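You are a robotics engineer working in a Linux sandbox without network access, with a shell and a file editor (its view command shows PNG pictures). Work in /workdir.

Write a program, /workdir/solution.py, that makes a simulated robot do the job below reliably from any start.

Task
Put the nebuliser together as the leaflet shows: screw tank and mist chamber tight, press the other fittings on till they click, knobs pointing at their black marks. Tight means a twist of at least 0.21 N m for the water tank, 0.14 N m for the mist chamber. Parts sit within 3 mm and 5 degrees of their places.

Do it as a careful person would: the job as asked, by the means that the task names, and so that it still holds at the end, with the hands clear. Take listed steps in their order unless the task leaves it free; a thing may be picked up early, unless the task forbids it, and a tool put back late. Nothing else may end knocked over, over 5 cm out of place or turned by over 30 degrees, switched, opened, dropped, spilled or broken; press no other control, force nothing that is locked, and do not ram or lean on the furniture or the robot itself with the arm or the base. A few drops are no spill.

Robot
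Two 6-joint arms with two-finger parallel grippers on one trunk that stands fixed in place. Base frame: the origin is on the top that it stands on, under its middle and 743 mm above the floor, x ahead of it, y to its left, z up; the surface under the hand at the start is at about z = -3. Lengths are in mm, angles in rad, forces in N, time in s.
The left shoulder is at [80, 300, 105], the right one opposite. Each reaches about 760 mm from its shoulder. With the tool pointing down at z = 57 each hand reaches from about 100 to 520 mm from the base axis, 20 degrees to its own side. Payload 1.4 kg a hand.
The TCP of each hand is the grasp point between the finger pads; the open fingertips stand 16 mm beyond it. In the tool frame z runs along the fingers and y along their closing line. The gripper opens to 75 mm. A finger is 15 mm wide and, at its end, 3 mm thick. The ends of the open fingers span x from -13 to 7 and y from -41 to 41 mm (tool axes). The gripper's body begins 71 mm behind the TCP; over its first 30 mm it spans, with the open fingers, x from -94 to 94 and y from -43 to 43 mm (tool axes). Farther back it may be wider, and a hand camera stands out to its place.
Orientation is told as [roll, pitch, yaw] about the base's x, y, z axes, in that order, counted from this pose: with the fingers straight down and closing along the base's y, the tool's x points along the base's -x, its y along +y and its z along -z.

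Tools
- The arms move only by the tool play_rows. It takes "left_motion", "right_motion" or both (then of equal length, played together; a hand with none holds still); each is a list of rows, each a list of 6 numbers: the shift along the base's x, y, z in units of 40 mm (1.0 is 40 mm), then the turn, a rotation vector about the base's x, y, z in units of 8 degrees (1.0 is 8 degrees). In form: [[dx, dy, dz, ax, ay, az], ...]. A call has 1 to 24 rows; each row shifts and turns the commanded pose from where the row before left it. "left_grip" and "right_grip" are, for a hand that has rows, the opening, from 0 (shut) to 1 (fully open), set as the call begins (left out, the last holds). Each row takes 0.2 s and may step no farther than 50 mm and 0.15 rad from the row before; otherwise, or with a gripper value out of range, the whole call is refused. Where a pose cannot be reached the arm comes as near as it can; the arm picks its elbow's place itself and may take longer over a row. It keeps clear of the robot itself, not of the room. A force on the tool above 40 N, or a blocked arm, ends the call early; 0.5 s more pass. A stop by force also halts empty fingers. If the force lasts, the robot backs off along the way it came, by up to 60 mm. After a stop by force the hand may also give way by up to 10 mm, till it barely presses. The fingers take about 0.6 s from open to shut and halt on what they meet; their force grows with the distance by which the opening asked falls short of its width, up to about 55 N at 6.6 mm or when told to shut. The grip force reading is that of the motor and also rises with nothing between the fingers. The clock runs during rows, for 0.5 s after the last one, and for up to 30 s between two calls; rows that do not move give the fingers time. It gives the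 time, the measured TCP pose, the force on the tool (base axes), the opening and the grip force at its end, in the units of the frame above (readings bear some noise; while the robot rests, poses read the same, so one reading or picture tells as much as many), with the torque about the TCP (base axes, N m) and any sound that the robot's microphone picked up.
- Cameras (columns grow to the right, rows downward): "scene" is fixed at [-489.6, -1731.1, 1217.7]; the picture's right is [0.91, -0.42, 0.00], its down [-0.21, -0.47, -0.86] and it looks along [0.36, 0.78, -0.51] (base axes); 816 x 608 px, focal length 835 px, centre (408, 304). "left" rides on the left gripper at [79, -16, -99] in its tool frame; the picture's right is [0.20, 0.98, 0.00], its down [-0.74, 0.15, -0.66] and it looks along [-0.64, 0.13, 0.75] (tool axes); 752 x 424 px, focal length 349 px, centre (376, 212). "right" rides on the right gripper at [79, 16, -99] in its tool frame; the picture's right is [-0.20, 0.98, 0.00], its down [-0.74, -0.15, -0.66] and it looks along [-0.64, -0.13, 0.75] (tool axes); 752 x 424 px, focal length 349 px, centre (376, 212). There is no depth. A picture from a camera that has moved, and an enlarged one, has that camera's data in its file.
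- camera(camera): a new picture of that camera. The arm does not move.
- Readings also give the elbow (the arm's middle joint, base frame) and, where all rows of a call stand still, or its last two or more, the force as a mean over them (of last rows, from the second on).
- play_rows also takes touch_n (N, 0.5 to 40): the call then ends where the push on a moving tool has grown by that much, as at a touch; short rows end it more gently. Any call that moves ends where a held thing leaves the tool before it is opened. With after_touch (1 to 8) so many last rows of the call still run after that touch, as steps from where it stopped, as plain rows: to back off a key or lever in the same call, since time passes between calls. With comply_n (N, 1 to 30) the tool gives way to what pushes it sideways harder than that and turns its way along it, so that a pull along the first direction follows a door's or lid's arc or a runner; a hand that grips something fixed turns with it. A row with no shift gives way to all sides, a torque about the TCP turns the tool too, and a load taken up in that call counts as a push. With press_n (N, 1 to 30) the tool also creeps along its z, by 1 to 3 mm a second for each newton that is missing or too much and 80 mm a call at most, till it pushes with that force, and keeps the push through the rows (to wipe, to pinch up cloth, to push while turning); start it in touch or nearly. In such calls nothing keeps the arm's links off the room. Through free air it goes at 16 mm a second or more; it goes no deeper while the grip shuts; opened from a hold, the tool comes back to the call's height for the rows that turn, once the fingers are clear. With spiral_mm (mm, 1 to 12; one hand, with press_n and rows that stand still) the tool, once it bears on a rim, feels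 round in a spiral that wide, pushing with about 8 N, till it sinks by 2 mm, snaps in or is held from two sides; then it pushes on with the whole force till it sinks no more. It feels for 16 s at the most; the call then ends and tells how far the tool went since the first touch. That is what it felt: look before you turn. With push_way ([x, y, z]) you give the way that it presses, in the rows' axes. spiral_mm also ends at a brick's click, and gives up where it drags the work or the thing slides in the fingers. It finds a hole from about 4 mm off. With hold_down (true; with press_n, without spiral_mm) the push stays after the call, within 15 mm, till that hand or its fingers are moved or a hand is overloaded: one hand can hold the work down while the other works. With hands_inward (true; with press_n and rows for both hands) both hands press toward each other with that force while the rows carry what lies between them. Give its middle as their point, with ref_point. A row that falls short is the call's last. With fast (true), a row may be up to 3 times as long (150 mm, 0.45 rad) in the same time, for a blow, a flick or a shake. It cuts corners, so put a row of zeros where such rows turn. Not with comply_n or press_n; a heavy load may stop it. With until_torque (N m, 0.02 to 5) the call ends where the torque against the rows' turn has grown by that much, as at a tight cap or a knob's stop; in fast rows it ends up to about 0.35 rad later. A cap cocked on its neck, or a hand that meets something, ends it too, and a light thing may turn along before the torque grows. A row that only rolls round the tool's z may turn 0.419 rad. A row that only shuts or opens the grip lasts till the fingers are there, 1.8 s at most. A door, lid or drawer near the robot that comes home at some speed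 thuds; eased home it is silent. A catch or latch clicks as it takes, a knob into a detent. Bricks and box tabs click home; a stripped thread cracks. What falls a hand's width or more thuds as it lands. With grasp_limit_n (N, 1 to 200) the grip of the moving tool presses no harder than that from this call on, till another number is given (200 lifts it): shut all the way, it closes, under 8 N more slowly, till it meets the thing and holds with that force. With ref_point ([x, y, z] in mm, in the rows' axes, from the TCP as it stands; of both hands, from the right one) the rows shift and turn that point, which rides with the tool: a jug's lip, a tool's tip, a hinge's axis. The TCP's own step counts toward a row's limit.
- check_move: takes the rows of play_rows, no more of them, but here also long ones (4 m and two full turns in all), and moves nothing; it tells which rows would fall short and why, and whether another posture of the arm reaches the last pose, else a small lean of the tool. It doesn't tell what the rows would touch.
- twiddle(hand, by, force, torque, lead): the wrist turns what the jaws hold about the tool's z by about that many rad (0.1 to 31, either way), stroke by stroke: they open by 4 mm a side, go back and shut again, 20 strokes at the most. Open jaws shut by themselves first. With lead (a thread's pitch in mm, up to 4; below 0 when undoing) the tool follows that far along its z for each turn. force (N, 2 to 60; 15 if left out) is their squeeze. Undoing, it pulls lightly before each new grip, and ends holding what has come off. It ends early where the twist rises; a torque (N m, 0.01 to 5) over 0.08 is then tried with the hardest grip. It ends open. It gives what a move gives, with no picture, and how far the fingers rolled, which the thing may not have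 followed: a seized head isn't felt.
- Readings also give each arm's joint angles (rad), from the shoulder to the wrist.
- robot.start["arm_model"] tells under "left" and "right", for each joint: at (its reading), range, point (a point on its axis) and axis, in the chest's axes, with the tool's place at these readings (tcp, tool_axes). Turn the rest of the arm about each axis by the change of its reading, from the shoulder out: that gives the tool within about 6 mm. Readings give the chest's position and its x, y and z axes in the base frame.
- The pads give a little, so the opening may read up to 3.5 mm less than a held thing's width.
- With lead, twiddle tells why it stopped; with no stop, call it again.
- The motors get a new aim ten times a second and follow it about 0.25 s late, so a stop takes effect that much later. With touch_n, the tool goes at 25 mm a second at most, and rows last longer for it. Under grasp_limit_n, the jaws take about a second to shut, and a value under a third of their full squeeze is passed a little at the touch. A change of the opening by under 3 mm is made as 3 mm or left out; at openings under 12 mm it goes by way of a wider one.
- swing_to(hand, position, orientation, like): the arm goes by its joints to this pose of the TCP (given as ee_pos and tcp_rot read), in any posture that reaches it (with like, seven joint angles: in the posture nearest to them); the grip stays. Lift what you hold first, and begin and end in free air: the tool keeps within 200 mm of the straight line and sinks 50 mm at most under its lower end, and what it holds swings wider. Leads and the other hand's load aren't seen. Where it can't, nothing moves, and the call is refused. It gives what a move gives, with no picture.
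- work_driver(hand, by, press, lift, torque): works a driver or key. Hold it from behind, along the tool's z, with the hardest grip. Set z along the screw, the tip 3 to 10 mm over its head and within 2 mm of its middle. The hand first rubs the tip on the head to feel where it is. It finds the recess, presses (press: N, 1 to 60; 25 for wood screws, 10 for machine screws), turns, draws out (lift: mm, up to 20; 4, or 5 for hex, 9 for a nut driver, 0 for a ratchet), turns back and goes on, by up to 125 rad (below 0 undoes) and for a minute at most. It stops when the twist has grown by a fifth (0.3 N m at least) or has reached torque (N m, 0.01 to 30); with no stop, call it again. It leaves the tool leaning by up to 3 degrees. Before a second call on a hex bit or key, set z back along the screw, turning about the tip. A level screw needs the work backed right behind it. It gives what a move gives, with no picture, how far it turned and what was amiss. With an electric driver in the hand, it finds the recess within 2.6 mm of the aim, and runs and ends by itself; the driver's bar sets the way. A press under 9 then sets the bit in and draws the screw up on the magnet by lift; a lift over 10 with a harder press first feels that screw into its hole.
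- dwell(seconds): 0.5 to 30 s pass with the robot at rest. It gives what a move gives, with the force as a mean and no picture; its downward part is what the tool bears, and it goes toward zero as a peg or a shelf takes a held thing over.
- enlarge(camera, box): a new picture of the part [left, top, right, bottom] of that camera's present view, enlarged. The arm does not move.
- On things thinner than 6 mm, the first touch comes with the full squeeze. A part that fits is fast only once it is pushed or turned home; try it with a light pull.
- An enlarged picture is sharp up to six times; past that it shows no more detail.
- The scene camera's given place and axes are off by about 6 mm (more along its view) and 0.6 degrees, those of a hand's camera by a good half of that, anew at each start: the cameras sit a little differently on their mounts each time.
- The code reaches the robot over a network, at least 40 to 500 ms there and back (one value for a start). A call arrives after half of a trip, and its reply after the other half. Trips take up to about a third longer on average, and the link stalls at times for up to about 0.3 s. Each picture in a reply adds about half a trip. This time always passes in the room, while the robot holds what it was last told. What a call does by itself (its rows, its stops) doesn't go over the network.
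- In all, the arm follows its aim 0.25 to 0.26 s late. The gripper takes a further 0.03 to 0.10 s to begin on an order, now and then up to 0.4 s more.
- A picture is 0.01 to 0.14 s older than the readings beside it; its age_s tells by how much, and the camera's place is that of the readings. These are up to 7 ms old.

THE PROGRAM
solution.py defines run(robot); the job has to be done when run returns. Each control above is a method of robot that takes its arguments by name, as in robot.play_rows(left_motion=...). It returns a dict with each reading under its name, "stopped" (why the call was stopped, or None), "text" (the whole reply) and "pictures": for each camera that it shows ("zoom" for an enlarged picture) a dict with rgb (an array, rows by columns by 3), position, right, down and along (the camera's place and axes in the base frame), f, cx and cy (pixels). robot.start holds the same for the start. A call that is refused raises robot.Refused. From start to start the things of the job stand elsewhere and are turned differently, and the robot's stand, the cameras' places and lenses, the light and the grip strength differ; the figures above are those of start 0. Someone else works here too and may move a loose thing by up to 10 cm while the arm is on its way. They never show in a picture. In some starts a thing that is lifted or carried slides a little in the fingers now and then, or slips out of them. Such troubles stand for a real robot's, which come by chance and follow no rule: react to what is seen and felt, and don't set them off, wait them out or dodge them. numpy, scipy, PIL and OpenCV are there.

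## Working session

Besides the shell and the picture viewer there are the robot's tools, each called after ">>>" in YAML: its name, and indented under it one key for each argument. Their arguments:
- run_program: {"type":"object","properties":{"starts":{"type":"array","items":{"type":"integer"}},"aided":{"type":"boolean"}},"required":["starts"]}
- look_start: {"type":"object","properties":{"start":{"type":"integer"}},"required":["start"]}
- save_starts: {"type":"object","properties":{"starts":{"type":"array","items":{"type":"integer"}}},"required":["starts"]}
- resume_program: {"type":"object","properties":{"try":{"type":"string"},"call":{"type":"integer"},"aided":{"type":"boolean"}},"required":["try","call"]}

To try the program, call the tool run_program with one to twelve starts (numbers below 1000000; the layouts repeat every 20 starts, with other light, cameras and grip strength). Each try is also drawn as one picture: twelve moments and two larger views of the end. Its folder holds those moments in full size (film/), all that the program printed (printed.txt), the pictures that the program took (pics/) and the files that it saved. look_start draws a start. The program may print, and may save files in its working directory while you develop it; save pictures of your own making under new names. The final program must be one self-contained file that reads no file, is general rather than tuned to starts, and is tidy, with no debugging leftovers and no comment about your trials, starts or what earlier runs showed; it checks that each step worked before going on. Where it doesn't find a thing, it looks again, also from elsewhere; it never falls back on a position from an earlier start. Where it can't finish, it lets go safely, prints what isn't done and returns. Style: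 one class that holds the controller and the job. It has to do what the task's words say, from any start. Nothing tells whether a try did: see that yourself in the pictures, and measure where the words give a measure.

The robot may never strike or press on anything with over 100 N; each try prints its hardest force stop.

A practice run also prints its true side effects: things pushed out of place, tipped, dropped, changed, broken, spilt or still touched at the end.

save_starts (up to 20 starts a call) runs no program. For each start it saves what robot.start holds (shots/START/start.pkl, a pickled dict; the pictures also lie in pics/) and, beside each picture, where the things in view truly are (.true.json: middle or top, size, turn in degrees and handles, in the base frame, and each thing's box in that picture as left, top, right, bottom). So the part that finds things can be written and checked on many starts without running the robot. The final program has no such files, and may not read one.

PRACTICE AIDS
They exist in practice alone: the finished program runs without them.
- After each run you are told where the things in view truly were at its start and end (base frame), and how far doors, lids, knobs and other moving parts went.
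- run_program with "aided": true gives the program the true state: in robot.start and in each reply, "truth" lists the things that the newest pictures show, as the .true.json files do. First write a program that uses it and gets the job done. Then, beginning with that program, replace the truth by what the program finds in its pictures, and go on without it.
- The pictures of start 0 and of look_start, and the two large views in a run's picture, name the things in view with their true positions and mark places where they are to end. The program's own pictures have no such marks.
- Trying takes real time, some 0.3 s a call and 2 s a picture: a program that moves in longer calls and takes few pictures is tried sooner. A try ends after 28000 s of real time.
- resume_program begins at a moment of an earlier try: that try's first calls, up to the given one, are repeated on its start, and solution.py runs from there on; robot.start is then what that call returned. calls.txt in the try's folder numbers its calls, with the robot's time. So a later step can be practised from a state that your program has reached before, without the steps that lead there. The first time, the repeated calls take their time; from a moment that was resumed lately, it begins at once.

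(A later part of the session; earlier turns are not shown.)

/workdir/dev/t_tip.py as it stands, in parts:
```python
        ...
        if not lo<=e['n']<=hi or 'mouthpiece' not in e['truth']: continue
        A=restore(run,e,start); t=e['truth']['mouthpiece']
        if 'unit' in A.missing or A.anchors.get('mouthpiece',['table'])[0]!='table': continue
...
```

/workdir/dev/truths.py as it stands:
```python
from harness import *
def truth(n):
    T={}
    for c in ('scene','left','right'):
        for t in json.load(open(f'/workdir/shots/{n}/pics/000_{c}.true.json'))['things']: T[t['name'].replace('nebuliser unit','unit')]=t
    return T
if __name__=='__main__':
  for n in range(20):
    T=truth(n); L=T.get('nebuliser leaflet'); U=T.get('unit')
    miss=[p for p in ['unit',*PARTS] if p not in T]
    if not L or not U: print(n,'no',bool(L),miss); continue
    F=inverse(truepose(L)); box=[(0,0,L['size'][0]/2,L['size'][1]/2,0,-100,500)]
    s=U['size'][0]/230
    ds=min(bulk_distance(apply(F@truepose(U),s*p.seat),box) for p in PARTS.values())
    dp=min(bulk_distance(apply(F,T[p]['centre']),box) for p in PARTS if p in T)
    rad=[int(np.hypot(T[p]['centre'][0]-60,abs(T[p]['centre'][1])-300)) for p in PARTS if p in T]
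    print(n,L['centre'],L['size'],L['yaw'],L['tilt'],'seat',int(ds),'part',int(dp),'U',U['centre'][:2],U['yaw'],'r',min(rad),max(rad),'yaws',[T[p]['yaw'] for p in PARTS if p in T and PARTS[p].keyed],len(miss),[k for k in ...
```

```bash
cd /workdir; cat src/i_job.py
```

```text
    # ------------------------------------------------------------ choosing grasps

    def grasps(self, name):
        """Tool poses in the part's frame, by yaw and tilt, and its width at each yaw (0 where it can't be held)."""
        part = PARTS[name]
        widths = np.full(len(YAWS), part.width * self.size)
        if name == "battery pack":
            widths = self.size * np.select([abs(np.sin(YAWS)) < 0.01, abs(np.cos(YAWS)) < 0.01], [26, 50])
        if name == "mouthpiece":
            widths *= abs(np.cos(YAWS)) < 0.15
        return raised(GRASP_AXES, part.hold * self.size + TIP), widths

    def withdrawn(self, name, tools):
        """Grasping poses drawn back till the fingertips are above the part."""
        depth = (PARTS[name].height - PARTS[name].hold) * self.size + 8
        result = tools.copy()
        result[..., :3, 3] += depth * tools[..., :3, 2] / tools[..., 2:3, 2]
        return result

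    def room(self, hand, name, tools, opening):
        """How far the hand at work on a part is, at each tool pose, from everything else."""
        balls = hand_balls(self.arms[hand], min(opening, FULL_OPENING))
        points = placed(tools, balls[:, :3])
        over_rim = np.where(balls[:, 2] < -30, points[..., 2] - self.table - TRAY_RIM, np.inf)
        return (np.minimum(self.distances(points, [name]), over_rim) - balls[:, 3] + 8 * (balls[:, 2] > 5)).min(-1)

    def awkwardness(self, name, frame, gap, lift):
        """For each hand and grasp on the part at this pose: how cramped the arm, the fingers and the view are."""
        grasps, widths = self.grasps(name)
        tools, top = frame @ grasps, apply(frame, (PARTS[name].height * self.size + 15) * UP)
        stages, costs = np.array([tools, self.withdrawn(name, tools), raised(tools, lift)]), []
        for hand, arm in self.arms.items():
            joints = self.posture(hand, stages)
            spare, room = leeway(arm, joints).min(0), np.zeros(tools.shape[:2])
            for width in np.unique(widths[widths > 0]):
                some = (spare > 0.04) & (widths == width)[:, None]
                room[some] = self.room(hand, name, stages[:, some], width + gap).min(0)
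            sight = self.distances(np.linspace((tools @ arm.mount)[..., :3, 3], top, 8), [name]).min(0)
            cost = (4 / np.maximum(room, 0.1)) ** 2 + (0.08 / np.maximum(spare, 0.01)) ** 2
            cost += np.clip(2 - sight / 6, 0, 3) + ((TILTS - 0.3) / 0.5) ** 2 + (joints[0, ..., 5] / 2) ** 2
            cost += (min(SIDES[hand] * top[1] + 100, 0) / 100) ** 2 + 5 * (TILTS < 0)
            for poses in self.shunned:
                cost += 4 * np.exp(-(((tools - poses[hand]) / [0.8, 0.8, 0.8, 120]) ** 2).sum((-2, -1)))
            costs.append(np.where((room > 1) & (spare > 0.04), cost, np.inf))
        return np.array(costs)

    def leg(self, name, take, put, goal):
        """The easiest way to carry a part to a pose, given the awkwardness at both ends."""
        grasps, widths = self.grasps(name)
        same_grasp = np.where(np.eye(len(YAWS)) + (not PARTS[name].keyed), 0, np.inf)[..., None]
        total = take[:, :, None] + put[:, None] + same_grasp
        hand, first, second, tilt = np.unravel_index(total.argmin(), total.shape)
        return SimpleNamespace(cost=total.min(), hand=HANDS[hand], grasp=grasps[first, tilt], width=widths[first],
                               goal=goal, spin=pose(axes=rot_z(YAWS[second] - YAWS[first])))

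    def free_places(self, name):
        """Poses at which the part can be put down."""
        return [pose(spot, rot_z(yaw)) for spot in self.spots for yaw in YAWS[::4]
                if self.distances(spot[None] + 10 * UP, [name])[0] > PARTS[name].radius * self.size + 3]

    def plan(self, name):
        """The next leg of a part's way: to its seat (no goal), or to where it can be taken anew."""
        take = self.awkwardness(name, self.frame(name), 20, 50)
        put = self.awkwardness(name, self.seat(name), 10, PARTS[name].way * self.size + 15)
        legs = [self.leg(name, take, put, None)]
        if self.frame(name)[2, 2] < 0.8:  # a tipped part is stood up first
            legs[0].cost = np.inf
        if legs[0].cost > 4:
            for place in self.free_places(name):
                there = self.awkwardness(name, place, 20, 50)
                legs.append(self.leg(name, take, there, place))
                legs[-1].cost += 3 + 1.5 * self.leg(name, there, put, None).cost
        best = min(legs, key=lambda leg: leg.cost)
        if best.cost == np.inf:
            raise Setback(f"no hand can bring the {name} to its place")
        return best

    # ------------------------------------------------------------ carrying

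    def tool_for(self, hand, name, frame):
        """The tool's pose that brings the held part to that pose."""
        return frame @ inverse(self.frame(name)) @ self.tool(hand)

    def off_seat(self, name):
        return inverse(self.seat(name)) @ self.frame(name)

    def engaged(self, name):
        """Whether the part has entered its seat."""
        x, y, z = self.off_seat(name)[:3, 3]
        return self.clicked() or (np.hypot(x, y) < 8 and z < PARTS[name].mouth * self.size - 3.5)

    def clicked(self):
        return "snap" in self.heard or "click" in self.heard

    def close_on(self, hand, name, width):
        """Shuts the fingers on the part; where they meet something broader below, once more a little higher."""
        for _ in range(2):
            self.grip(hand, 0, PARTS[name].squeeze)
            if width - 9 < self.opening(hand) < width + 3:
                return
            self.grip(hand, max(self.opening(hand), width) + 10)
            self.settle(hand, raised(self.tool(hand), 2.5), 1)
        self.slide(hand, self.withdrawn(name, self.tool(hand)))
        raise Setback(f"the fingers missed the {name}")

    def grasp(self, name, leg):
        hand = leg.hand
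        self.travel(hand, self.withdrawn(name, self.frame(name) @ leg.grasp), leg.width + 20)
        if not self.fit(self.close_up(hand, name, 15), [name], STANDING, FAIR_FIT):
            raise Setback(f"the {name} isn't where it was")
        tool = self.frame(name) @ leg.grasp
        self.settle(hand, self.withdrawn(name, tool), 4)
        self.slide(hand, tool)
        self.settle(hand, tool, 1.2)
        self.close_on(hand, name, leg.width)
        self.believe(name, hand, self.frame(name), GRASPED_FLAT if name == "battery pack" else GRASPED)

    def look_at_load(self, hand, name):
        """Sees how the part sits in the fingers. False if that is far from how it sat."""
        return self.fit(self.close_up(hand, name, 15), [name], SLID)

    def find_load(self, hand, name):
        """Looks for a part that may have slid far down in the fingers. If it doesn't show, it is taken not to have."""
        view, held = self.close_up(hand, name, 40), self.frame(name)
        for sunk in (*np.arange(0, PARTS[name].height - PARTS[name].hold, 6), 0):
            self.believe(name, hand, raised(held, -sunk), GRASPED)
            if self.fit(view, [name], SLID):
                return

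    def let_go(self, hand, name, opening):
        self.drive(hand, [self.joints(hand)], press=0)
        self.grip(hand, opening)
        if self.opening(hand) < min(opening, FULL_OPENING) - 5:
            self.grip(hand, max(self.opening(hand) - 4, 1))  # fingers that are spread against something would drag it
        self.slide(hand, self.withdrawn(name, self.tool(hand)))

    def leave_in_seat(self, hand, name):
        self.believe(name, "unit", self.seat(name), FITTED)
        self.doubt("unit", UNIT_TOUCHED)
        self.let_go(hand, name, max(self.opening(hand), PARTS[name].width * self.size) + 10)

    def put_down(self, hand, name, place):
        self.travel(hand, self.tool_for(hand, name, raised(place, 25)))
        self.look_at_load(hand, name)
        self.slide(hand, self.tool_for(hand, name, raised(place, -1)), 6, press=3)
        self.believe(name, "table", place, STANDING)
        self.let_go(hand, name, self.opening(hand) + 20)

    def line_up(self, hand, name, offset):
        """Brings the held part to that pose over its seat, by sight of both."""
        self.look_at_load(hand, name)
        if not self.fit(self.picture(hand), self.group("unit"), UNIT_PUSHED):
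            raise Setback("the unit isn't where it was")
        for close_enough in (0.8, 1.0, 1.2, 1.4, 1.6):
            self.settle(hand, self.tool_for(hand, name, self.seat(name) @ offset))
            view = self.close_up(hand, name, 30)
            self.fit(view, [name], SLID)
            self.fit(view, self.group("unit"))
            goal, frame = self.seat(name) @ offset, self.frame(name)
            if separation(frame, raised(goal, np.clip(frame[2, 3] - goal[2, 3], -3, 3))) < close_enough:
                return

    # ------------------------------------------------------------ fastening

    def bear_down(self, hand, line, force):
        """Pushes straight down with the tool near the upright through `line`, jiggling so that nothing binds."""
        arm, place = self.arms[hand], self.tool(hand)[:3, 3]
        aim = pose(place + (line[:3, 3] - place) * [0.4, 0.4, 0], line[:3, :3])
        joints = self.posture(hand, aim) - self.slack[hand]
        sideways = 3 * np.array([(0, 0), (1, 0), (0, 1), (-1, 0), (0, -1), (0.5, 0), (0, 0), (0, 0)])
        return self.play(hand, joints + strain(arm, joints, np.c_[sideways, np.full(len(sideways), -force)]))

    def insert(self, hand, name, spin):
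        """Brings the held part into its seat and fastens it; where it lands on the rim or jams, it is lined up anew."""
        part, as_taken = PARTS[name], inverse(self.tool(hand)) @ self.frame(name)

        def offset(height, aside=(0, 0)):
            return pose([*aside, height * self.size]) @ spin

        def over_seat(*where):
            return self.tool_for(hand, name, self.seat(name) @ offset(*where))

        hover = 4 + (part.way if part.fit == "rest" else part.mouth)
        self.travel(hand, over_seat(part.way + 15))
        if hover < part.way:
            self.line_up(hand, name, offset(part.way + 4))
            self.slide(hand, over_seat(hover), 4)
        for aside in ((0, 0), (0, 0), (0, 1.5), (0, -1.5), (1.5, 0), (-1.5, 0)):
            self.line_up(hand, name, offset(hover, aside))
            slid = separation(self.tool(hand) @ as_taken, self.frame(name)) > 2.5
            if slid and part.keyed and not self.turn_shows(name) and len(self.shunned) < 2:
                raise Setback(f"the {name} has slid in the fingers")
            self.slide(hand, over_seat(part.mouth - 6, aside), 3, press=2)
            for force in (5, 9):
                if not self.engaged(name):
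                    self.bear_down(hand, over_seat(0, aside), force)
                    self.look_at_load(hand, name)
            if self.engaged(name) and self.fasten(hand, name, spin):
                return
            self.slide(hand, over_seat(hover + 3), 4)
            self.doubt("unit", UNIT_TOUCHED)
        raise Setback(f"the {name} doesn't go in")

    def press_home(self, hand, line):
        """Presses harder and harder. True if the part clicked."""
        for force in (8, 14, 19, 24, 28, 32):
            if self.clicked() or not self.bear_down(hand, line, force):
                break
        return self.clicked()

    def fasten(self, hand, name, spin):
        """Brings a part that has entered its seat home. True if it is fast as far as can be felt and heard."""
        line = self.tool_for(hand, name, self.seat(name) @ spin)
        if PARTS[name].fit == "click":
            return self.press_home(hand, line)
        if self.off_seat(name)[2, 3] > 3:
            self.bear_down(hand, line, 5)
        return PARTS[name].fit == "rest" or self.screw(hand, name)

    def screw(self, hand, name):
        """Turns the held part clockwise about its own axis, stroke by stroke. True once it is tight."""
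        arm, width = self.arms[hand], PARTS[name].width * self.size
        axis, first, thread = pose(self.seat(name)[:3, 3] * [1, 1, 0]), self.tool(hand), self.off_seat(name)[2, 3]
        turned_by, easy, stiff_steps = 0.0, False, 0

        def arc(angles):
            level = raised(first, -min(0.55 * turned_by, thread))
            return np.array([axis @ pose(axes=rot_z(angle)) @ inverse(axis) @ level for angle in angles])

        def angle_now():
            return turn_of(self.tool(hand)[:3, :3] @ first[:3, :3].T)[2]

        def sweep(angle, pace, **options):
            return self.drive(hand, self.posture(hand, arc(np.linspace(angle_now(), angle, 24)[1:])), pace, **options)

        angles = np.linspace(-2.5, 2.5, 51)
        cramped = self.room(hand, name, arc(angles), width + 12) < 4
        blocked = angles[cramped | (leeway(arm, self.posture(hand, arc(angles))) < 0.08)]
        low, high = blocked[blocked < -0.15].max(initial=-2.5) + 0.1, blocked[blocked > 0.15].min(initial=2.5) - 0.1
        while turned_by < 18:
            if angle_now() < low + 0.1:
                self.drive(hand, [self.joints(hand)], press=0)
                self.grip(hand, width + 12)
                sweep(high if easy else min(high, low + 1.0), 30)
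                self.settle(hand, arc([angle_now()])[0], 1.2)
                self.close_on(hand, name, width)
                easy = False
            before = angle_now()
            if easy:
                done = sweep(max(low, before - 0.45), 9, press=5, until_torque=0.15)
            else:
                done = sweep(before - 0.08, 9, press=5)  # the soft wrist gives 0.8 N m at most for so short a turn
            gained, twist = before - angle_now(), self.reading[hand + "_torque"][2]
            turned_by += max(gained, 0.02)
            stiff_steps = stiff_steps + 1 if done and twist > PARTS[name].twist + WRIST_FRICTION else 0
            if stiff_steps >= (1 if gained < 0.018 else 4):  # what still gives then is the unit, turning along
                return True
            easy = done and twist < 0.22
        return False

    def is_home(self, hand, name):
        """Looks, if need be from several sides, whether a part that was let go sits in its place."""
        middle = PARTS[name].height * self.size / 2 * UP
        for yaw in (None, 0.7, -0.7):
            if yaw is not None:
                self.look_from(hand, apply(self.seat(name), middle), 200, yaw, 0.4)
            view = self.close_up(hand, name, 30)
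            self.fit(view, [other for other in self.group("unit") if other != name], UNIT_PUSHED)
            if self.fit(view, [name], SLID):
                off = self.off_seat(name)
                if norm(apply(off, middle) - middle) < 2.7 and norm(off[:2, 2]) < 0.08:
                    return True
        return False

    def attempt(self, name):
        """Takes the part one leg on its way. True if it is then fitted."""
        part = PARTS[name]
        self.locate(name)
        self.heard = ""
        leg, entered = self.plan(name), self.engaged(name)
        hand, fast = leg.hand, False
        self.grasp(name, leg)
        if entered:
            yaw = 0 if part.keyed else turn_of(self.off_seat(name)[:3, :3])[2]
            fast = self.fasten(hand, name, pose(axes=rot_z(yaw)))
        if not fast:
            self.slide(hand, raised(self.tool(hand), max(40, part.way + 15)))
            if not (self.look_at_load(hand, name) or self.look_at_load(hand, name)):
                raise Setback(f"the {name} doesn't sit in the fingers as it should")
            if leg.goal is not None:
                self.put_down(hand, name, leg.goal @ leg.spin)
                return False
            self.insert(hand, name, leg.spin)
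        self.leave_in_seat(hand, name)
        return self.clicked() or self.is_home(hand, name)

    def free_hands(self):
        """Puts down what is still held."""
        for hand in HANDS:
            self.drive(hand, [self.joints(hand)], press=0)
            for name in self.carried_by(hand):
                if self.engaged(name):
                    self.leave_in_seat(hand, name)
                    continue
                self.grip(hand, 0, PARTS[name].squeeze)
                if self.opening(hand) < 2.5:  # it has slipped out, and is first looked for right below
                    frame = self.frame(name)
                    below = pose([*frame[:2, 3], self.floor(name)], rot_z(np.arctan2(frame[1, 0], frame[0, 0])))
                    self.believe(name, "table", below, STANDING)
                    continue
                self.find_load(hand, name)
                places = self.free_places(name)
                tools = self.tool_for(hand, name, np.array(places))
                spare = leeway(self.arms[hand], self.posture(hand, np.array([tools, raised(tools, 30)]))).min(0)
                room = self.room(hand, name, tools, self.opening(hand) + 20)
                self.put_down(hand, name, places[np.minimum(spare, room / 50).argmax()])

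    def fit_part(self, name):
        self.shunned = []
        for _ in range(8):
            try:
                if self.shunned:
                    self.free_hands()
                    self.locate("unit")
                if self.attempt(name):
                    return
            except Setback as setback:
                print(f"{name}: {setback}")
                self.shunned.append({hand: self.tool(hand) for hand in HANDS})
        raise Setback(f"the {name} can't be fitted")

    def assemble(self):
        to_do = list(PARTS)
        try:
            self.survey()
            while to_do:
                self.fit_part(to_do[0])
                to_do.pop(0)
        except Setback as setback:
            print(f"Stopped: {setback}. Not fitted: {', '.join(to_do)}.")
        with suppress(Setback):
            self.free_hands()
        for hand in HANDS:
            with suppress(Setback):
                self.park(hand)


def run(robot):
    Assembler(robot).assemble()
```

```bash
cd /workdir; cat dev/t_plan.py; cat dev/build.sh; cat dev/chk41.py; cat dev/tip.py
```

```text
from truths import *
class Fake:
    Refused=Exception
    def __init__(s,n): s.start=shot(n)
def world(n):
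    A=Assembler(Fake(n)); T=truth(n); A.state[0]=T['unit']['size'][0]/230-1; A.state[1]=T['unit']['foot_top_z'][0]
    for k,t in T.items():
        if k=='unit' or k in PARTS: A.believe(k,'table',truepose(t),[1]*(3 if k=='unit' else 6))
        if k in PARTS and k!='pleated tube': A.spots.append(A.frame(k)[:3,3])
    return A,T
if __name__=='__main__':
  rng=np.random.default_rng(int(sys.argv[1]))
  for n in range(20):
    A,T=world(n); out=[]; t=time.time()
    if int(sys.argv[1]): A.state[A.slots['unit']]=[0,0,np.pi*rng.integers(2)+rng.uniform(-.4,.4)]
    for name in PARTS:
        for k in range(3*(name in T)):
            try: p=A.plan(name)
            except Setback: out.append(name+' NONE'); break
            if p.cost>1.5 or k: out.append(f'{name[-4:]}:{p.hand[0]}{np.degrees(np.arccos(-p.grasp[2,2])):.0f}/{p.cost:.1f}'+('>' if p.goal is not None else ''))
            if p.goal is None: break
            A.believe(name,'table',p.goal@p.spin,[1]*6)
        A.believe(name,'unit',A.seat(name),[1]*6)
    print(n,*out,'%.0fs'%(time.time()-t))
#!/bin/bash
cat /workdir/src/*.py > /workdir/solution.py
from full import *
from truths import truth
D={100:"306 -33 28 91|cup 307 -92 76|baffle 307 -92 86|tank 307 -92 63|chamber 307 -92 103|tube 307 -92 140|mouthpiece 317 -92 163 91|cover 278 -22 58|battery 277 37 67 91|timer 337 -21 52 91|mist_knob 336 38 52 91",
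101:"282 45 33 -2|cup 215 47 87|baffle 215 48 98|tank 215 48 72|chamber 215 48 117|tube 215 48 158|mouthpiece 215 37 185 -2|cover 296 76 67|battery 362 73 76 -2|timer 293 9 60 -1|mist_knob 359 7 60 -2",
102:"258 79 33 49|cup 212 27 88|baffle 211 27 100|tank 212 27 73|chamber 212 27 119|tube 212 27 162|mouthpiece 221 19 189 49|cover 242 109 67|battery 288 161 77 49|timer 294 64 60 49|mist_knob 339 116 60 49",
103:"310 61 26 -160|cup 370 82 78|baffle 369 82 88|tank 370 82 64|chamber 370 82 107|tube 370 82 146|mouthpiece 367 92 171 -160|cover 309 28 59|battery 249 7 67 -160|timer 288 88 52 -161|mist_knob 228 67 52 -161",
104:"308 30 30 -15|cup 247 46 81|baffle 248 47 92|chamber 247 47 110|tube 247 47 149|mouthpiece 244 36 174 -15|cover 328 56 62|battery 389 39 71 -15|timer 311 -6 55 -14|mist_knob 372 -22 55 -15",
105:"287 173 27 101|cup 300 107 81|baffle 299 108 93|chamber 300 107 112|tube 300 107 154|mouthpiece 311 109 181 102|battery 241 246 71 101|timer 320 192 54 101|mist_knob 307 259 54 101",
106:"326 -35 31 180|cup 394 -35 85|baffle 394 -36 96|chamber 394 -35 115|tube 394 -35 157|mouthpiece 394 -24 184 180|battery 247 -66 74 180",
107:"252 5 32 -40|cup 202 45 84|baffle 203 45 95|tank 202 46 70|chamber 202 46 114|tube 202 46 153|mouthpiece 195 38 179 -40|cover 280 20 65|battery 330 -21 74 -40|timer 239 -30 58 -40|mist_knob 289 -71 58 -40",
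108:"323 77 32 72|cup 303 15 84|baffle 303 16 95|tank 303 15 70|chamber 303 15 113|tube 303 15 153|mouthpiece 313 12 179 73|cover 298 98 64|battery 318 159 73 73|timer 359 78 58 72|mist_knob 379 139 58 72",
109:"323 18 33 -3|cup 260 21 84|baffle 260 21 95|tank 259 21 70|chamber 259 21 113|tube 259 21 152|mouthpiece 259 11 177 -3|cover 336 47 65|battery 399 44 74 -3|timer 333 -16 58 -3|mist_knob 396 -19 58 -3"}
def check(D):
  for s,t in D.items():
    T=truth(s%20); u=T['unit'] if 'unit' in T else T['nebuliser unit']; k=u['size'][0]/230
    it=t.split('|'); x,y,z,w=map(float,it[0].split()); U=pose([x,y,z-34*k],rot_z(np.radians(w))); out=[]
    for e in it[1:]:
        n,*v=e.split(); n=[p for p in PARTS if n.replace('_',' ') in p][0]; v=list(map(float,v))
        c=apply(U,k*(PARTS[n].seat+[0,-10.6*(n=='mouthpiece'),PARTS[n].height/2]))
        out.append((norm(c-v[:3]),abs(v[3]-w) if len(v)>3 else 0,n))
    print(s,'worst mm %.1f (%s)'%(max(out)[0],max(out)[2]),'worst deg',max(o[1] for o in out))
if __name__=='__main__': check(D)
import sys; sys.path.insert(0,'/workdir/dev')
from harness import *
N='mouthpiece'
def run(robot):
    A=Dev(robot); t=time.time(); R=np.random.default_rng()
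    try:
        A.survey()
        for k in range(5):
            A.shunned=[]; A.locate(N)
            take=A.awkwardness(N,A.frame(N),20,50); spot=A.spots[-1]
            for _ in range(60):
                place=pose(spot+[*R.uniform(-25,10,2),0],rot_z(R.uniform(-3.14,3.14)))@ON_SPOUT
                leg=A.leg(N,take,A.awkwardness(N,place,20,50),place)
                if leg.cost<25: break
            else: print('TIP no way'); break
            A.grasp(N,leg); h=leg.hand; A.slide(h,raised(A.tool(h),40)); A.put_down(h,N,place)
            A.picture(h); T=A.robot.truth[N]; print('TIP made',T['centre'],T['yaw'],T['tilt'],'@',A.robot.n)
            A.believe(N,'table',pose(spot+[20,20,0]),STANDING)
            for i in range(4):
                try:
                    if i: A.free_hands()
                    A.locate(N); leg=A.plan(N); h=leg.hand
                    if leg.goal is None: print('TIP believed upright'); break
                    A.grasp(N,leg); A.slide(h,raised(A.tool(h),40))
                    if not(A.look_at_load(h,N) or A.look_at_load(h,N)): raise Setback('load')
                    A.put_down(h,N,leg.goal@leg.spin); break
                except Setback as e: print('TIP setback',e); A.shunned.append({h:A.tool(h) for h in HANDS})
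            A.picture(h); T=A.robot.truth[N]; print('TIP after',T['centre'],T['yaw'],T['tilt'],'@',A.robot.n)
        for h in HANDS: A.park(h)
    except Exception: traceback.print_exc(file=sys.stdout)
    print('real',time.time()-t,'cpu',time.process_time(),' '*2500)
```

```bash
cd /workdir/dev; export OMP_NUM_THREADS=1 OPENBLAS_NUM_THREADS=1; sed -i 's/^    return A,T$/    A.missing=set(); return A,T/' t_plan.py; (timeout 550 python t_plan.py 0 > /tmp/p0.txt 2>&1 &) ; timeout 550 python t_plan.py 1 > /tmp/p1.txt 2>&1; sleep 5; cut -c1-250 /tmp/p0.txt; echo; cut -c1-250 /tmp/p1.txt
```

```text
0 pack:r15/4.1> pack:r20/0.3 knob:r10/2.1 iece:r15/4.9> iece:r20/0.7 8s
1 pack:r15/4.2> pack:r20/0.2 knob:r25/4.4 iece:l45/4.6 16s
2 knob:l40/4.1 10s
3 pack:r30/1.5 2s
4 2s
5  cup:l5/1.9 2s
6 pack:r15/4.0> pack:r15/0.3 knob:r25/2.1 iece:r25/6.8> iece:l35/1.6 8s
7 2s
8 2s
9 2s
10 2s
11 pack:r15/4.2> pack:l20/0.6 knob:l25/3.3 knob:r15/3.8> knob:l15/0.3 iece:r15/4.0> iece:l20/0.4 16s
12 pack:r5/3.7 knob:r15/4.3> knob:r15/0.4 iece:r15/5.6> iece:r30/1.2 13s
13 pack:r15/4.2> pack:l20/0.6 knob:r25/2.4 knob:r15/3.7> knob:l15/0.3 iece:r15/3.9> iece:l20/0.4 16s
14 pack:r15/4.0> pack:r15/0.2 knob:r15/3.6 iece:r15/5.4> iece:r25/0.9 7s
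15 2s
16 2s
17 2s
18 pack:r15/3.9> pack:r20/0.3 knob:r25/1.7 iece:r15/6.0> iece:l30/1.9 8s
19 mber:r30/2.8 iece:r15/6.3> iece:r25/1.6 6s
```

```bash
cd /workdir/dev; wc -l /tmp/p0.txt /tmp/p1.txt; cut -c1-250 /tmp/p1.txt; ps aux | grep t_plan | head
```

```text
  0 /tmp/p0.txt
 20 /tmp/p1.txt
 20 total
0 pack:r15/4.1> pack:r20/0.3 knob:r10/2.1 iece:r15/4.9> iece:r20/0.7 8s
1 pack:r15/4.2> pack:r20/0.2 knob:r25/4.4 iece:l45/4.6 16s
2 knob:l40/4.1 10s
3 pack:r30/1.5 2s
4 2s
5  cup:l5/1.9 2s
6 pack:r15/4.0> pack:r15/0.3 knob:r25/2.1 iece:r25/6.8> iece:l35/1.6 8s
7 2s
8 2s
9 2s
10 2s
11 pack:r15/4.2> pack:l20/0.6 knob:l25/3.3 knob:r15/3.8> knob:l15/0.3 iece:r15/4.0> iece:l20/0.4 16s
12 pack:r5/3.7 knob:r15/4.3> knob:r15/0.4 iece:r15/5.6> iece:r30/1.2 13s
13 pack:r15/4.2> pack:l20/0.6 knob:r25/2.4 knob:r15/3.7> knob:l15/0.3 iece:r15/3.9> iece:l20/0.4 16s
14 pack:r15/4.0> pack:r15/0.2 knob:r15/3.6 iece:r15/5.4> iece:r25/0.9 7s
15 2s
16 2s
17 2s
18 pack:r15/3.9> pack:r20/0.3 knob:r25/1.7 iece:r15/6.0> iece:l30/1.9 8s
19 mber:r30/2.8 iece:r15/6.3> iece:r25/1.6 6s
agent    11495  0.0  0.0   7696  3212 ?        S    14:34   0:00 timeout 550 python t_plan.py 0
agent    11519  0.0  0.0   4320  2628 ?        S    14:36   0:00 grep t_plan
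```

```bash
cd /workdir; ls runs | tail -12; cat dev/p.sh dev/q.sh; cat dev/full.py; cat dev/harness.py
```

```text
042_start112
042_start113
042_start114
042_start115
042_start116
042_start117
042_start118
042_start119
043_start86
043_start91
043_start93
043_start99
#!/bin/bash
# p.sh RUN [from-pattern] [lines]: the log without fits
grep -v -e '^   fit' -e 'torque grew' -e '^== over' -e "${X:-^     turn}" /workdir/runs/$1/printed.txt | sed -n "/${2:-.}/,\$p" | cut -c1-${W:-150} | sed 's/, / /g' | head -${3:-70}
#!/bin/bash
# q.sh RUN CALL [lines]: the log with fits from an attempt on
sed -n "/^== attempt.*@$2 /,\$p" /workdir/runs/$1/printed.txt | grep -v -e '^     turn' -e 'torque grew' | sed "s/, / /g; s/'water tank' 'dose cup'/+/; s/^ *//" | cut -c1-${W:-130} | head -${3:-30}
import glob,pickle,json,time
for _f in sorted(glob.glob('/workdir/src/*.py')): _s=globals().get('_s','')+open(_f).read()
for _a,_b in [('[1, -1]), border))','[1, -1]), border, edges[edge, :2], share))'),('normal, border = (','normal, border, ends, share = ('),('normal=normal[keep], paint=paint)','normal=normal[keep], paint=paint, ends=ends[keep], share=share[keep])'),
  ('certainty, quality=quality)','certainty, quality=quality, edges=setattr(edges,"W",trust) or edges)'),('quality=0.0)','quality=0.0, edges=edges)'),
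  ('- learnt)','- learnt, surprise=norm(fit.guess), edges=fit.edges)'),('turned_by += max(gained, 0.02)',"turned_by += max(gained, 0.02); self.note('turn %.3f %s' % (gained, easy), hand, name, np.degrees(turned_by))")]:
    assert _s.count(_a)==1,_a; _s=_s.replace(_a,_b)
open('/workdir/dev/_all.py','w').write(_s)
exec(compile(_s,'/workdir/dev/_all.py','exec'))
from util import sheet,runlog
np.set_printoptions(suppress=True,linewidth=170)
def draw(view,Es,scale=1):
    im=(255*np.clip(view.rgb/200,0,1)**.7).astype(np.uint8)
    if scale!=1: im=cv2.resize(im,None,fx=scale,fy=scale,interpolation=cv2.INTER_AREA if scale<1 else cv2.INTER_CUBIC)
    for E in Es:
        for p,w in zip(E.pixel,getattr(E,'W',np.ones(len(E.body)))):
            u,v=np.round((p+.5)*scale-.5).astype(int); im[v:v+1+(scale>=1),u:u+1+(scale>=1)]=(255,255,0) if w>0.4 else (255,0,0)
    return im
def shot(n): return pickle.load(open(f'/workdir/shots/{n}/start.pkl','rb'))
def wrap(angle): return (angle + np.pi) % (2 * np.pi) - np.pi
import sys,os,copy,traceback
from full import *
class Spy:
    def __init__(s,robot): s.r=robot; s.start=robot.start; s.Refused=robot.Refused; s.n=0; s.truth={}; s.fresh=[]; s.upd(robot.start); s.said=set(); s.last=None
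    def upd(s,o):
        if o.get('truth'): s.fresh=[t['name'] for t in o['truth']]
        for t in o.get('truth') or []: s.truth[t['name'].replace('nebuliser unit','unit')]=t
    def __getattr__(s,k):
        f=getattr(s.r,k)
        def g(**kw):
            s.n+=1; o=f(**kw); s.upd(o); s.last=o
            if k not in('camera','enlarge'):
                ex=[l for l in o['text'].split('\n') if l.strip() and not l.startswith(('left_','right_','chest','time_s','head pan')) and 'allow a turn' not in l and 'stops so far' not in l]
                if ex or o['stopped']: print(f'   #{s.n}',o['stopped'],ex)
            return o
        return g
def truepose(t,s=1):
    R=rot_z(np.radians(t['yaw'])); c=np.array([*t['centre'][:2],t['centre'][2]-t['size'][2]/2])
    if t['name']=='mouthpiece': c=c+R@[0,10.6*t['size'][1]/50.6,0]
    return pose(c,R)
def rr(x,n=1): return np.round(np.asarray(x,float),n).tolist()
class Dev(Assembler):
    verbose=True
    def __init__(s,robot,resume=None):
        spy=Spy(robot); s.logf=open('log.pkl','wb')
        if resume:
            d=pickle.load(open(resume,'rb')); spy.start=d.pop('_start'); spy.n=d.pop('_n'); spy.truth={**d.pop('_truth'),**spy.truth}
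            super().__init__(spy); s.__dict__.update(d)
        else: super().__init__(spy)
    def snap(s): return {k:v for k,v in s.__dict__.items() if k not in('robot','logf')}|{'reading':{k:v for k,v in s.reading.items() if k!='pictures'}}
    def log(s,kind,**kw): pickle.dump(dict(kind=kind,n=s.robot.n,**kw),s.logf); s.logf.flush()
    def mark(s,tag):
        pickle.dump(s.snap()|dict(_start=s.robot.start,_n=s.robot.n,_truth=s.robot.truth),open(f'mark_{s.robot.n}.pkl','wb')); print(f'== {tag} @{s.robot.n} t={s.reading["time_s"]}')
    def picture(s,camera,points=None):
        v=super().picture(camera,points); v.n=s.robot.n; v.meta={k:x for k,x in list(s.robot.last['pictures'].values())[0].items() if k!='rgb'}
        s.log('pic',meta=v.meta,camera=camera,snap=s.snap(),truth=s.robot.truth)
        return v
    def match(s,view,names):
        m=super().match(view,names)
        s.log('match',pic=getattr(view,'n',0),meta=getattr(view,'meta',None),camera=view.camera,names=names,snap=s.snap(),q=m.quality,sur=m.surprise,truth=s.robot.truth)
        if s.verbose: print(f'   fit #{getattr(view,"n",0)}',view.camera,[n if isinstance(n,str) else 'f' for n in names][:3],'q %.2f s %.1f'%(m.quality,m.surprise))
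        return m
    def play(s,hand,commands,*a,**k):
        c0=s.command.get(hand); m0=s.motors[hand]; r=super().play(hand,commands,*a,**k)
        s.log('play',hand=hand,c0=c0,m0=m0,commands=commands,m1=s.motors[hand],reading={k:v for k,v in s.reading.items() if k.startswith((hand,'time','stopped'))})
        return r
    def detect(s,view,name):
        r=super().detect(view,name); t=s.robot.truth.get(name)
        if r:
            d=inverse(truepose(t))@s.frame(name) if t else pose([999,0,0]); y=np.degrees(turn_of(d[:3,:3])[2])*(name=='unit' or PARTS[name].keyed)
            print('  found' if norm(d[:2,3])<(45 if name=='unit' else 20) and abs(y)<12 else 'FALSE',name,'#%d'%s.robot.n,rr(d[:3,3],0),rr(y))
        return r
    def note(s,tag,h,name,x):
        o=s.reading; print('    ',tag,rr(x,0),rr(s.off_seat(name)[:3,3]),'F',o[h+'_force'],'Tz',o[h+'_torque'][2],'w',o[h+'_gripper_width'])
    def bear_down(s,h,line,force):
        r=super().bear_down(h,line,force)
        for n in s.carried_by(h): s.note('press',h,n,force)
        return r
    def plan(s,name):
        t=time.time(); l=super().plan(name); print('  plan',name,l.hand,'cost',rr(l.cost,2),'tilt',rr(np.degrees(np.arccos(-l.grasp[2,2]))),'w',rr(l.width),'relay' if l.goal is not None else '',rr(time.time()-t),'s'); return l
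    def line_up(s,h,name,spin):
        super().line_up(h,name,spin); print('  ALIGN',name,'err',s.err(name),*s.where(name)[:6]); s.log('align',name=name,err=s.err(name),where=s.where(name))
    def attempt(s,name):
        s.mark('attempt '+name); r=super().attempt(name); o=s.off_seat(name)
        print('  END',name,r,*s.where(name),'| seen',rr(o[:3,3]),rr(np.degrees(turn_of(o[:3,:3])))); s.log('end',name=name,ok=r,where=s.where(name),seen=o); return r
    def err(s,name,to='unit'):
        t=s.robot.truth
        if name not in t or to not in t: return None
        a=inverse(s.frame(to))@s.frame(name); b=inverse(truepose(t[to]))@truepose(t[name]); h=[0,0,t[name]['size'][2]/2]
        return rr(s.frame(to)[:3,:3]@(apply(a,h)-apply(b,h)))+[rr(np.degrees(np.arccos(min(1,a[2,2])))),t[name].get('tilt')]+([rr(np.degrees(turn_of(a[:3,:3]@b[:3,:3].T)[2]))] if PARTS[name].keyed else [])
    def where(s,name):
        t=s.robot.truth; k=t['unit']['size'][0]/230; b=inverse(truepose(t['unit']))@truepose(t[name])
        return 'off seat',rr(b[:3,3]/k-PARTS[name].seat),'yaw',rr(np.degrees(turn_of(b[:3,:3])[2])),'tilt',t[name].get('tilt'),'unit',t['unit']['centre'][:2],t['unit']['yaw']
def readlog(run):
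    out=[]
    with open(f'/workdir/runs/{run}/log.pkl','rb') as f:
        try:
            while 1: out.append(pickle.load(f))
        except EOFError: return out
```

```bash
cd /workdir; cut -c1-250 /tmp/p0.txt
```

```text
0 knob:r5/2.7 iece:r15/5.1> iece:r20/0.9 6s
1 2s
2 pack:r30/2.0 knob:r10/2.8 knob:r25/2.2 iece:r15/5.0> iece:l30/1.0 6s
3 2s
4 2s
5  cup:l5/2.0 pack:r15/4.0> pack:l20/0.4 knob:r15/3.6> knob:l15/0.3 knob:r15/3.8> knob:l15/0.3 iece:r15/5.2> iece:l30/1.3 24s
6 pack:r15/4.2> pack:r15/0.4 knob:r25/2.5 iece:r10/6.6> iece:r35/1.8 8s
7 2s
8 pack:r30/1.6 knob:r15/5.3> knob:r30/1.1 iece:r15/5.9> iece:l30/1.7 12s
9 2s
10 iece:r15/5.0> iece:l30/1.0 5s
11 pack:r35/4.2 knob:l25/3.6 knob:r15/3.8> knob:l15/0.3 iece:r15/4.1> iece:l20/0.5 16s
12 2s
13 pack:r15/4.3> pack:l20/0.6 knob:r15/3.7> knob:l15/0.2 iece:r15/3.9> iece:l20/0.3 16s
14 pack:r15/4.0> pack:r15/0.2 knob:r15/3.5 iece:r15/5.4> iece:r25/1.0 8s
15 pack:r15/3.2 iece:l40/3.5 2s
16 pack:r10/3.3 knob:r15/2.1 iece:r15/5.5> iece:r25/1.1 5s
17 pack:r15/4.1> pack:r15/0.4 knob:r25/2.3 iece:r15/5.9> iece:r30/1.4 8s
18 iece:r15/6.6> iece:l30/2.1 6s
19 mber:r30/2.8 iece:r15/5.7> iece:l35/1.7 5s
```

```bash
cd /workdir; for r in 043_start91 043_start93; do echo == $r; sed -n '/TIP made/,$p' runs/$r/printed.txt | grep -v '^ *$' | sed "s/^ *//; s/\['mouthpiece'\] //; s/fit //" | cut -c1-90 | tr '\n' ';' | sed 's/TIP made/\nTIP made/g' | cut -c1-900; echo; done
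```

```text
== 043_start91

TIP made [342.0, -139.0, 8.0] -51.0 47 @ 72;#74 right q 0.00 s 7.7;#74 right q 0.36 s 5.7;#76 right q 0.13 s 2.5;#76 right q 0.16 s 4.1;#77 right q 0.30 s 0.7;#77 right q 0.36 s 1.3;#77 right q 0.40 s 0.5;#78 right q 0.28 s 0.9;#78 right q 0.26 s 3.6;#77 right q 0.35 s 0.6;#77 right q 0.34 s 0.8;#77 right q 0.40 s 0.6;#79 right q 0.31 s 1.0;#79 right q 0.32 s 0.5;#77 right q 0.43 s 0.4;#80 right q 0.36 s 0.6;#80 right q 0.34 s 0.2;#77 right q 0.46 s 0.6;#81 right q 0.38 s 1.4;#81 right q 0.39 s 0.9;#77 right q 0.47 s 1.9;#82 right q 0.39 s 1.6;#82 right q 0.39 s 0.9;#77 right q 0.38 s 0.5;#87 left q 0.33 s 0.7;#87 left q 0.26 s 1.2;#87 left q 0.32 s 1.4;#87 left q 0.25 s 1.2;#87 left q 0.41 s 0.8;#88 left q 0.29 s 3.8;#88 left q 0.30 s 1.8;#87 left q 0.58 s 0.7;#89 left q 0.64 s 0.9;#89 left q 0.64 s 0.9;found mouthpiece #89 [-6.0, -3.0, 13.0] -10.2;#93 right q 0.45 s 0.8;#93 right q 0.5
TIP made [341.0, -136.0, 8.0] -117.0 47 @ 125;#127 right q 0.00 s 8.1;#127 right q 0.00 s 7.5;#129 right q 0.17 s 3.9;#129 right q 0.00 s 7.6;#130 right q 0.33 s 0.6;#130 right q 0.32 s 0.5;#130 right q 0.29 s 1.8;#130 right q 0.39 s 0.3;#131 right q 0.28 s 1.2;#131 right q 0.29 s 2.3;#130 right q 0.34 s 0.4;#130 right q 0.76 s 1.2;#132 right q 0.74 s 3.3;#132 right q 0.74 s 1.5;found mouthpiece #132 [5.0, -0.0, 12.0] -0.9;#134 right q 0.63 s 1.9;#134 right q 0.73 s 2.5;plan mouthpiece right cost 16.2 tilt 10.0 w 28.1 relay 0.5 s;#136 right q 0.65 s 1.7;#136 right q 0.65 s 1.6;#142 right q 0.56 s 4.8;#142 right q 0.56 s 0.9;#145 right q 0.65 s 1.4;#145 right q 0.67 s 0.1;TIP after [358.0, -126.0, 10.0] 0.0 0 @ 150;#152 right q 0.60 s 0.8;#152 right q 0.60 s 0.8;#154 right q 0.71 s 1.7;#154 right q 0.72 s 1.2;#162 right q 0.61 s 0.7;#162 right q 0.61 s 0.2;
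TIP made [332.0, -121.0, 8.0] -118.0 47 @ 167;#169 right q 0.00 s 10.0;#169 right q 0.00 s 7.4;#171 right q 0.11 s 2.6;#171 right q 0.00 s 7.8;#172 right q 0.27 s 0.7;#172 right q 0.29 s 0.9;#172 right q 0.36 s 1.6;#172 right q 0.38 s 0.4;#173 right q 0.28 s 0.9;#173 right q 0.25 s 3.7;#172 right q 0.27 s 1.1;#172 right q 0.75 s 1.0;#174 right q 0.74 s 2.8;#174 right q 0.76 s 2.9;found mouthpiece #174 [5.0, -0.0, 12.0] -0.2;#176 right q 0.70 s 2.4;#176 right q 0.74 s 2.1;plan mouthpiece right cost 16.17 tilt 10.0 w 28.1 relay 0.5 s;#178 right q 0.66 s 1.5;#178 right q 0.67 s 1.4;#188 right q 0.00 s 7.6;#188 right q 0.59 s 2.0;#191 right q 0.64 s 0.7;#191 right q 0.67 s 0.3;TIP after [358.0, -127.0, 10.0] 1.0 0 @ 196;#198 right q 0.60 s 0.9;#198 right q 0.60 s 0.9;#200 right q 0.71 s 1.4;#200 right q 0.72 s 0.9;#209 right q 0.61 s 0.5;#209 right q 0.61 s 0.2;
TIP made [366.0, -141.0, 8.0] 10.0 47 @ 214;#216 right q 0.23 s 3.7;#216 right q 0.36 s 6.0;#218 right q 0.18 s 4.6;#218 right q 0.20 s 3.3;#219 right q 0.27 s 1.1;#219 right q 0.30 s 0.6;#219 right q 0.29 s 1.0;#219 right q 0.31 s 0.7;#219 right q 0.41 s 1.1;#220 right q 0.30 s 1.1;#220 right q 0.28 s 1.5;#219 right q 0.48 s 1.2;#221 right q 0.44 s 1.2;#221 right q 0.43 s 0.7;#219 right q 0.38 s 0.3;#222 right q 0.33 s 0.9;#222 right q 0.32 s 0.4;#219 right q 0.45 s 0.5;#223 right q 0.37 s 2.6;#223 right q 0.37 s 1.5;#219 right q 0.43 s 0.3;#224 right q 0.35 s 0.6;#224 right q 0.34 s 0.3;#219 right q 0.49 s 1.8;#225 right q 0.39 s 2.3;#225 right q 0.39 s 1.1;#229 left q 0.26 s 0.3;#229 left q 0.37 s 0.3;#229 left q 0.27 s 1.0;#229 left q 0.28 s 1.0;#229 left q 0.47 s 0.4;#230 left q 0.31 s 3.0;#230 left q 0.31 s 1.4;#229 left q 0.30 s 1.2;#229 left q 0.73 s 0.9;#231 left q 0.71 s 2.1;#2
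TIP made [366.0, -149.0, 8.0] 22.0 47 @ 266;#268 right q 0.11 s 0.9;#268 right q 0.38 s 5.9;#270 right q 0.18 s 3.3;#270 right q 0.18 s 2.4;#271 right q 0.31 s 0.9;#271 right q 0.24 s 1.2;#271 right q 0.27 s 0.5;#271 right q 0.34 s 0.8;#271 right q 0.38 s 1.1;#272 right q 0.30 s 1.2;#272 right q 0.29 s 1.9;#271 right q 0.39 s 0.4;#273 right q 0.31 s 1.1;#273 right q 0.33 s 0.6;#271 right q 0.46 s 0.7;#274 right q 0.38 s 1.9;#274 right q 0.38 s 1.2;#271 right q 0.42 s 0.5;#275 right q 0.36 s 0.9;#275 right q 0.36 s 0.4;#271 right q 0.42 s 0.5;#276 right q 0.29 s 2.0;#276 right q 0.29 s 1.5;#271 right q 0.45 s 1.9;#277 right q 0.40 s 2.0;#277 right q 0.39 s 1.3;#281 left q 0.46 s 0.2;#282 left q 0.29 s 1.5;#282 left q 0.30 s 1.5;#281 left q 0.26 s 1.3;#281 left q 0.42 s 4.2;#283 left q 0.22 s 1.5;#283 left q 0.21 s 0.8;#281 left q 0.29 s 0.3;#281 left q 0.28 s 1.0;#281 left q 0.72 s 0.6;#2

== 043_start93

TIP made [339.0, -143.0, 12.0] -14.0 47 @ 78;#80 right q 0.00 s 7.4;#80 right q 0.44 s 5.6;#82 right q 0.14 s 1.3;#82 right q 0.18 s 5.7;#83 right q 0.32 s 0.8;#83 right q 0.33 s 1.2;#83 right q 0.29 s 4.1;#83 right q 0.35 s 0.8;#83 right q 0.35 s 0.5;#83 right q 0.36 s 0.8;#83 right q 0.39 s 0.9;#84 right q 0.27 s 0.3;#84 right q 0.26 s 2.4;#83 right q 0.38 s 1.4;#83 right q 0.33 s 0.8;#83 right q 0.33 s 1.0;#89 left q 0.42 s 1.1;#90 left q 0.28 s 2.0;#90 left q 0.27 s 1.5;#89 left q 0.38 s 0.8;#91 left q 0.24 s 0.8;#91 left q 0.25 s 0.4;#89 left q 0.30 s 1.1;#89 left q 0.36 s 1.7;#89 left q 0.43 s 0.4;#92 left q 0.33 s 3.1;#92 left q 0.33 s 1.1;#89 left q 0.64 s 1.3;#93 left q 0.75 s 2.0;#93 left q 0.75 s 1.3;found mouthpiece #93 [-8.0, 13.0, 14.0] -5.2;#97 right q 0.59 s 1.1;#97 right q 0.55 s 1.3;plan mouthpiece right cost 15.87 tilt 10.0 w 27.6 relay 0.5 s;#99 right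 q 0.39 s 0.8;#99
TIP made [369.0, -105.0, 12.0] 165.0 47 @ 129;#133 right q 0.19 s 4.8;#133 right q 0.45 s 5.5;plan mouthpiece left cost 0.46 tilt 25.0 w 27.6  0.1 s;TIP believed upright;TIP after [369.0, -105.0, 12.0] 165.0 47 @ 134;#136 right q 0.13 s 2.2;#136 right q 0.26 s 3.8;#138 right q 0.14 s 4.7;#138 right q 0.20 s 2.9;#139 right q 0.33 s 3.6;#139 right q 0.19 s 2.0;#139 right q 0.30 s 1.0;#139 right q 0.39 s 0.3;#140 right q 0.22 s 2.8;#140 right q 0.20 s 2.2;#139 right q 0.32 s 1.1;#139 right q 0.75 s 0.7;#141 right q 0.72 s 1.2;#141 right q 0.74 s 1.3;found mouthpiece #141 [8.0, 6.0, 14.0] -3.3;#143 right q 0.69 s 1.7;#143 right q 0.72 s 0.9;#145 right q 0.74 s 1.8;#145 right q 0.74 s 0.9;#152 right q 0.74 s 0.8;#152 right q 0.74 s 0.3;
TIP made [360.0, -99.0, 12.0] -173.0 47 @ 157;#159 right q 0.25 s 5.3;#159 right q 0.26 s 3.8;#161 right q 0.26 s 5.0;#161 right q 0.27 s 3.7;#162 right q 0.31 s 0.7;#162 right q 0.31 s 1.1;#162 right q 0.33 s 1.5;#162 right q 0.36 s 0.9;#162 right q 0.30 s 1.0;#162 right q 0.76 s 1.2;#163 right q 0.75 s 2.0;#163 right q 0.76 s 1.1;found mouthpiece #163 [6.0, 3.0, 15.0] -2.5;#165 right q 0.71 s 0.4;#165 right q 0.72 s 0.5;plan mouthpiece right cost 4.86 tilt 30.0 w 27.6 relay 0.5 s;#167 right q 0.74 s 1.0;#167 right q 0.73 s 0.8;#173 right q 0.68 s 0.5;#173 right q 0.68 s 0.2;#176 right q 0.63 s 0.3;#176 right q 0.63 s 0.0;TIP after [370.0, -131.0, 15.0] 62.0 0 @ 181;#183 right q 0.73 s 2.5;#183 right q 0.75 s 2.3;#185 right q 0.72 s 2.7;#185 right q 0.73 s 2.1;#194 right q 0.71 s 1.0;#194 right q 0.71 s 0.4;#195 None ['the right forearm leant on something, up to 6 N'];
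TIP made [381.0, -124.0, 12.0] 73.0 47 @ 199;#201 right q 0.20 s 2.1;#201 right q 0.19 s 1.5;#203 right q 0.21 s 3.2;#203 right q 0.22 s 2.4;#204 right q 0.33 s 0.4;#204 right q 0.37 s 0.8;#204 right q 0.32 s 0.9;#204 right q 0.36 s 0.6;#204 right q 0.26 s 0.7;#204 right q 0.65 s 1.4;#205 right q 0.65 s 1.4;#205 right q 0.66 s 1.2;found mouthpiece #205 [1.0, 15.0, 15.0] 9.2;#207 right q 0.70 s 1.4;#207 right q 0.72 s 0.6;plan mouthpiece right cost 5.09 tilt 35.0 w 27.6 relay 0.5 s;#209 right q 0.68 s 1.1;#209 right q 0.67 s 0.6;#210 None ['the right forearm leant on something, up to 8 N'];#219 right q 0.69 s 2.0;#219 right q 0.70 s 0.8;#221 right q 0.64 s 0.5;#221 right q 0.64 s 0.1;TIP after [371.0, -129.0, 15.0] 57.0 0 @ 226;#228 right q 0.73 s 2.0;#228 right q 0.74 s 1.7;#230 right q 0.69 s 2.9;#230 right q 0.70 s 2.2;#241 right q 0.72 s 0.7;#241 right q 0.73 s 0.3;
TIP made [395.0, -115.0, 13.0] 78.0 90 @ 246;#248 right q 0.22 s 2.5;#248 right q 0.28 s 4.4;#250 right q 0.34 s 4.0;#250 right q 0.35 s 2.9;#251 right q 0.36 s 0.5;#251 right q 0.25 s 1.7;#251 right q 0.34 s 0.5;#251 right q 0.36 s 1.2;#251 right q 0.40 s 0.9;#252 right q 0.27 s 1.9;#252 right q 0.27 s 1.4;#251 right q 0.33 s 1.0;#251 right q 0.34 s 0.8;#251 right q 0.39 s 1.3;#253 right q 0.39 s 2.0;#253 right q 0.39 s 0.7;#251 right q 0.29 s 0.8;#251 right q 0.36 s 1.0;#257 left q 0.39 s 0.9;#258 left q 0.23 s 1.8;#258 left q 0.25 s 1.4;#257 left q 0.45 s 0.7;#259 left q 0.31 s 3.0;#259 left q 0.34 s 0.9;#257 left q 0.37 s 0.4;#257 left q 0.43 s 1.1;#260 left q 0.23 s 1.8;#260 left q 0.25 s 2.5;#257 left q 0.45 s 1.9;#261 left q 0.33 s 1.5;#261 left q 0.33 s 1.0;#257 left q 0.50 s 0.6;#262 left q 0.37 s 2.4;#262 left q 0.37 s 1.8;#257 left q 0.42 s 0.7;#263 left q 0.33 s 3.1;#263 left
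```

```bash
cd /workdir; bash dev/build.sh; awk 'length>120' solution.py; python -c "import ast;ast.parse(open('solution.py').read())"; python -m pyflakes solution.py 2>&1 | head; wc solution.py; cp solution.py old/solution_044.py
```

```text
python3.13: No module named pyflakes
 1692 10499 88058 solution.py
```

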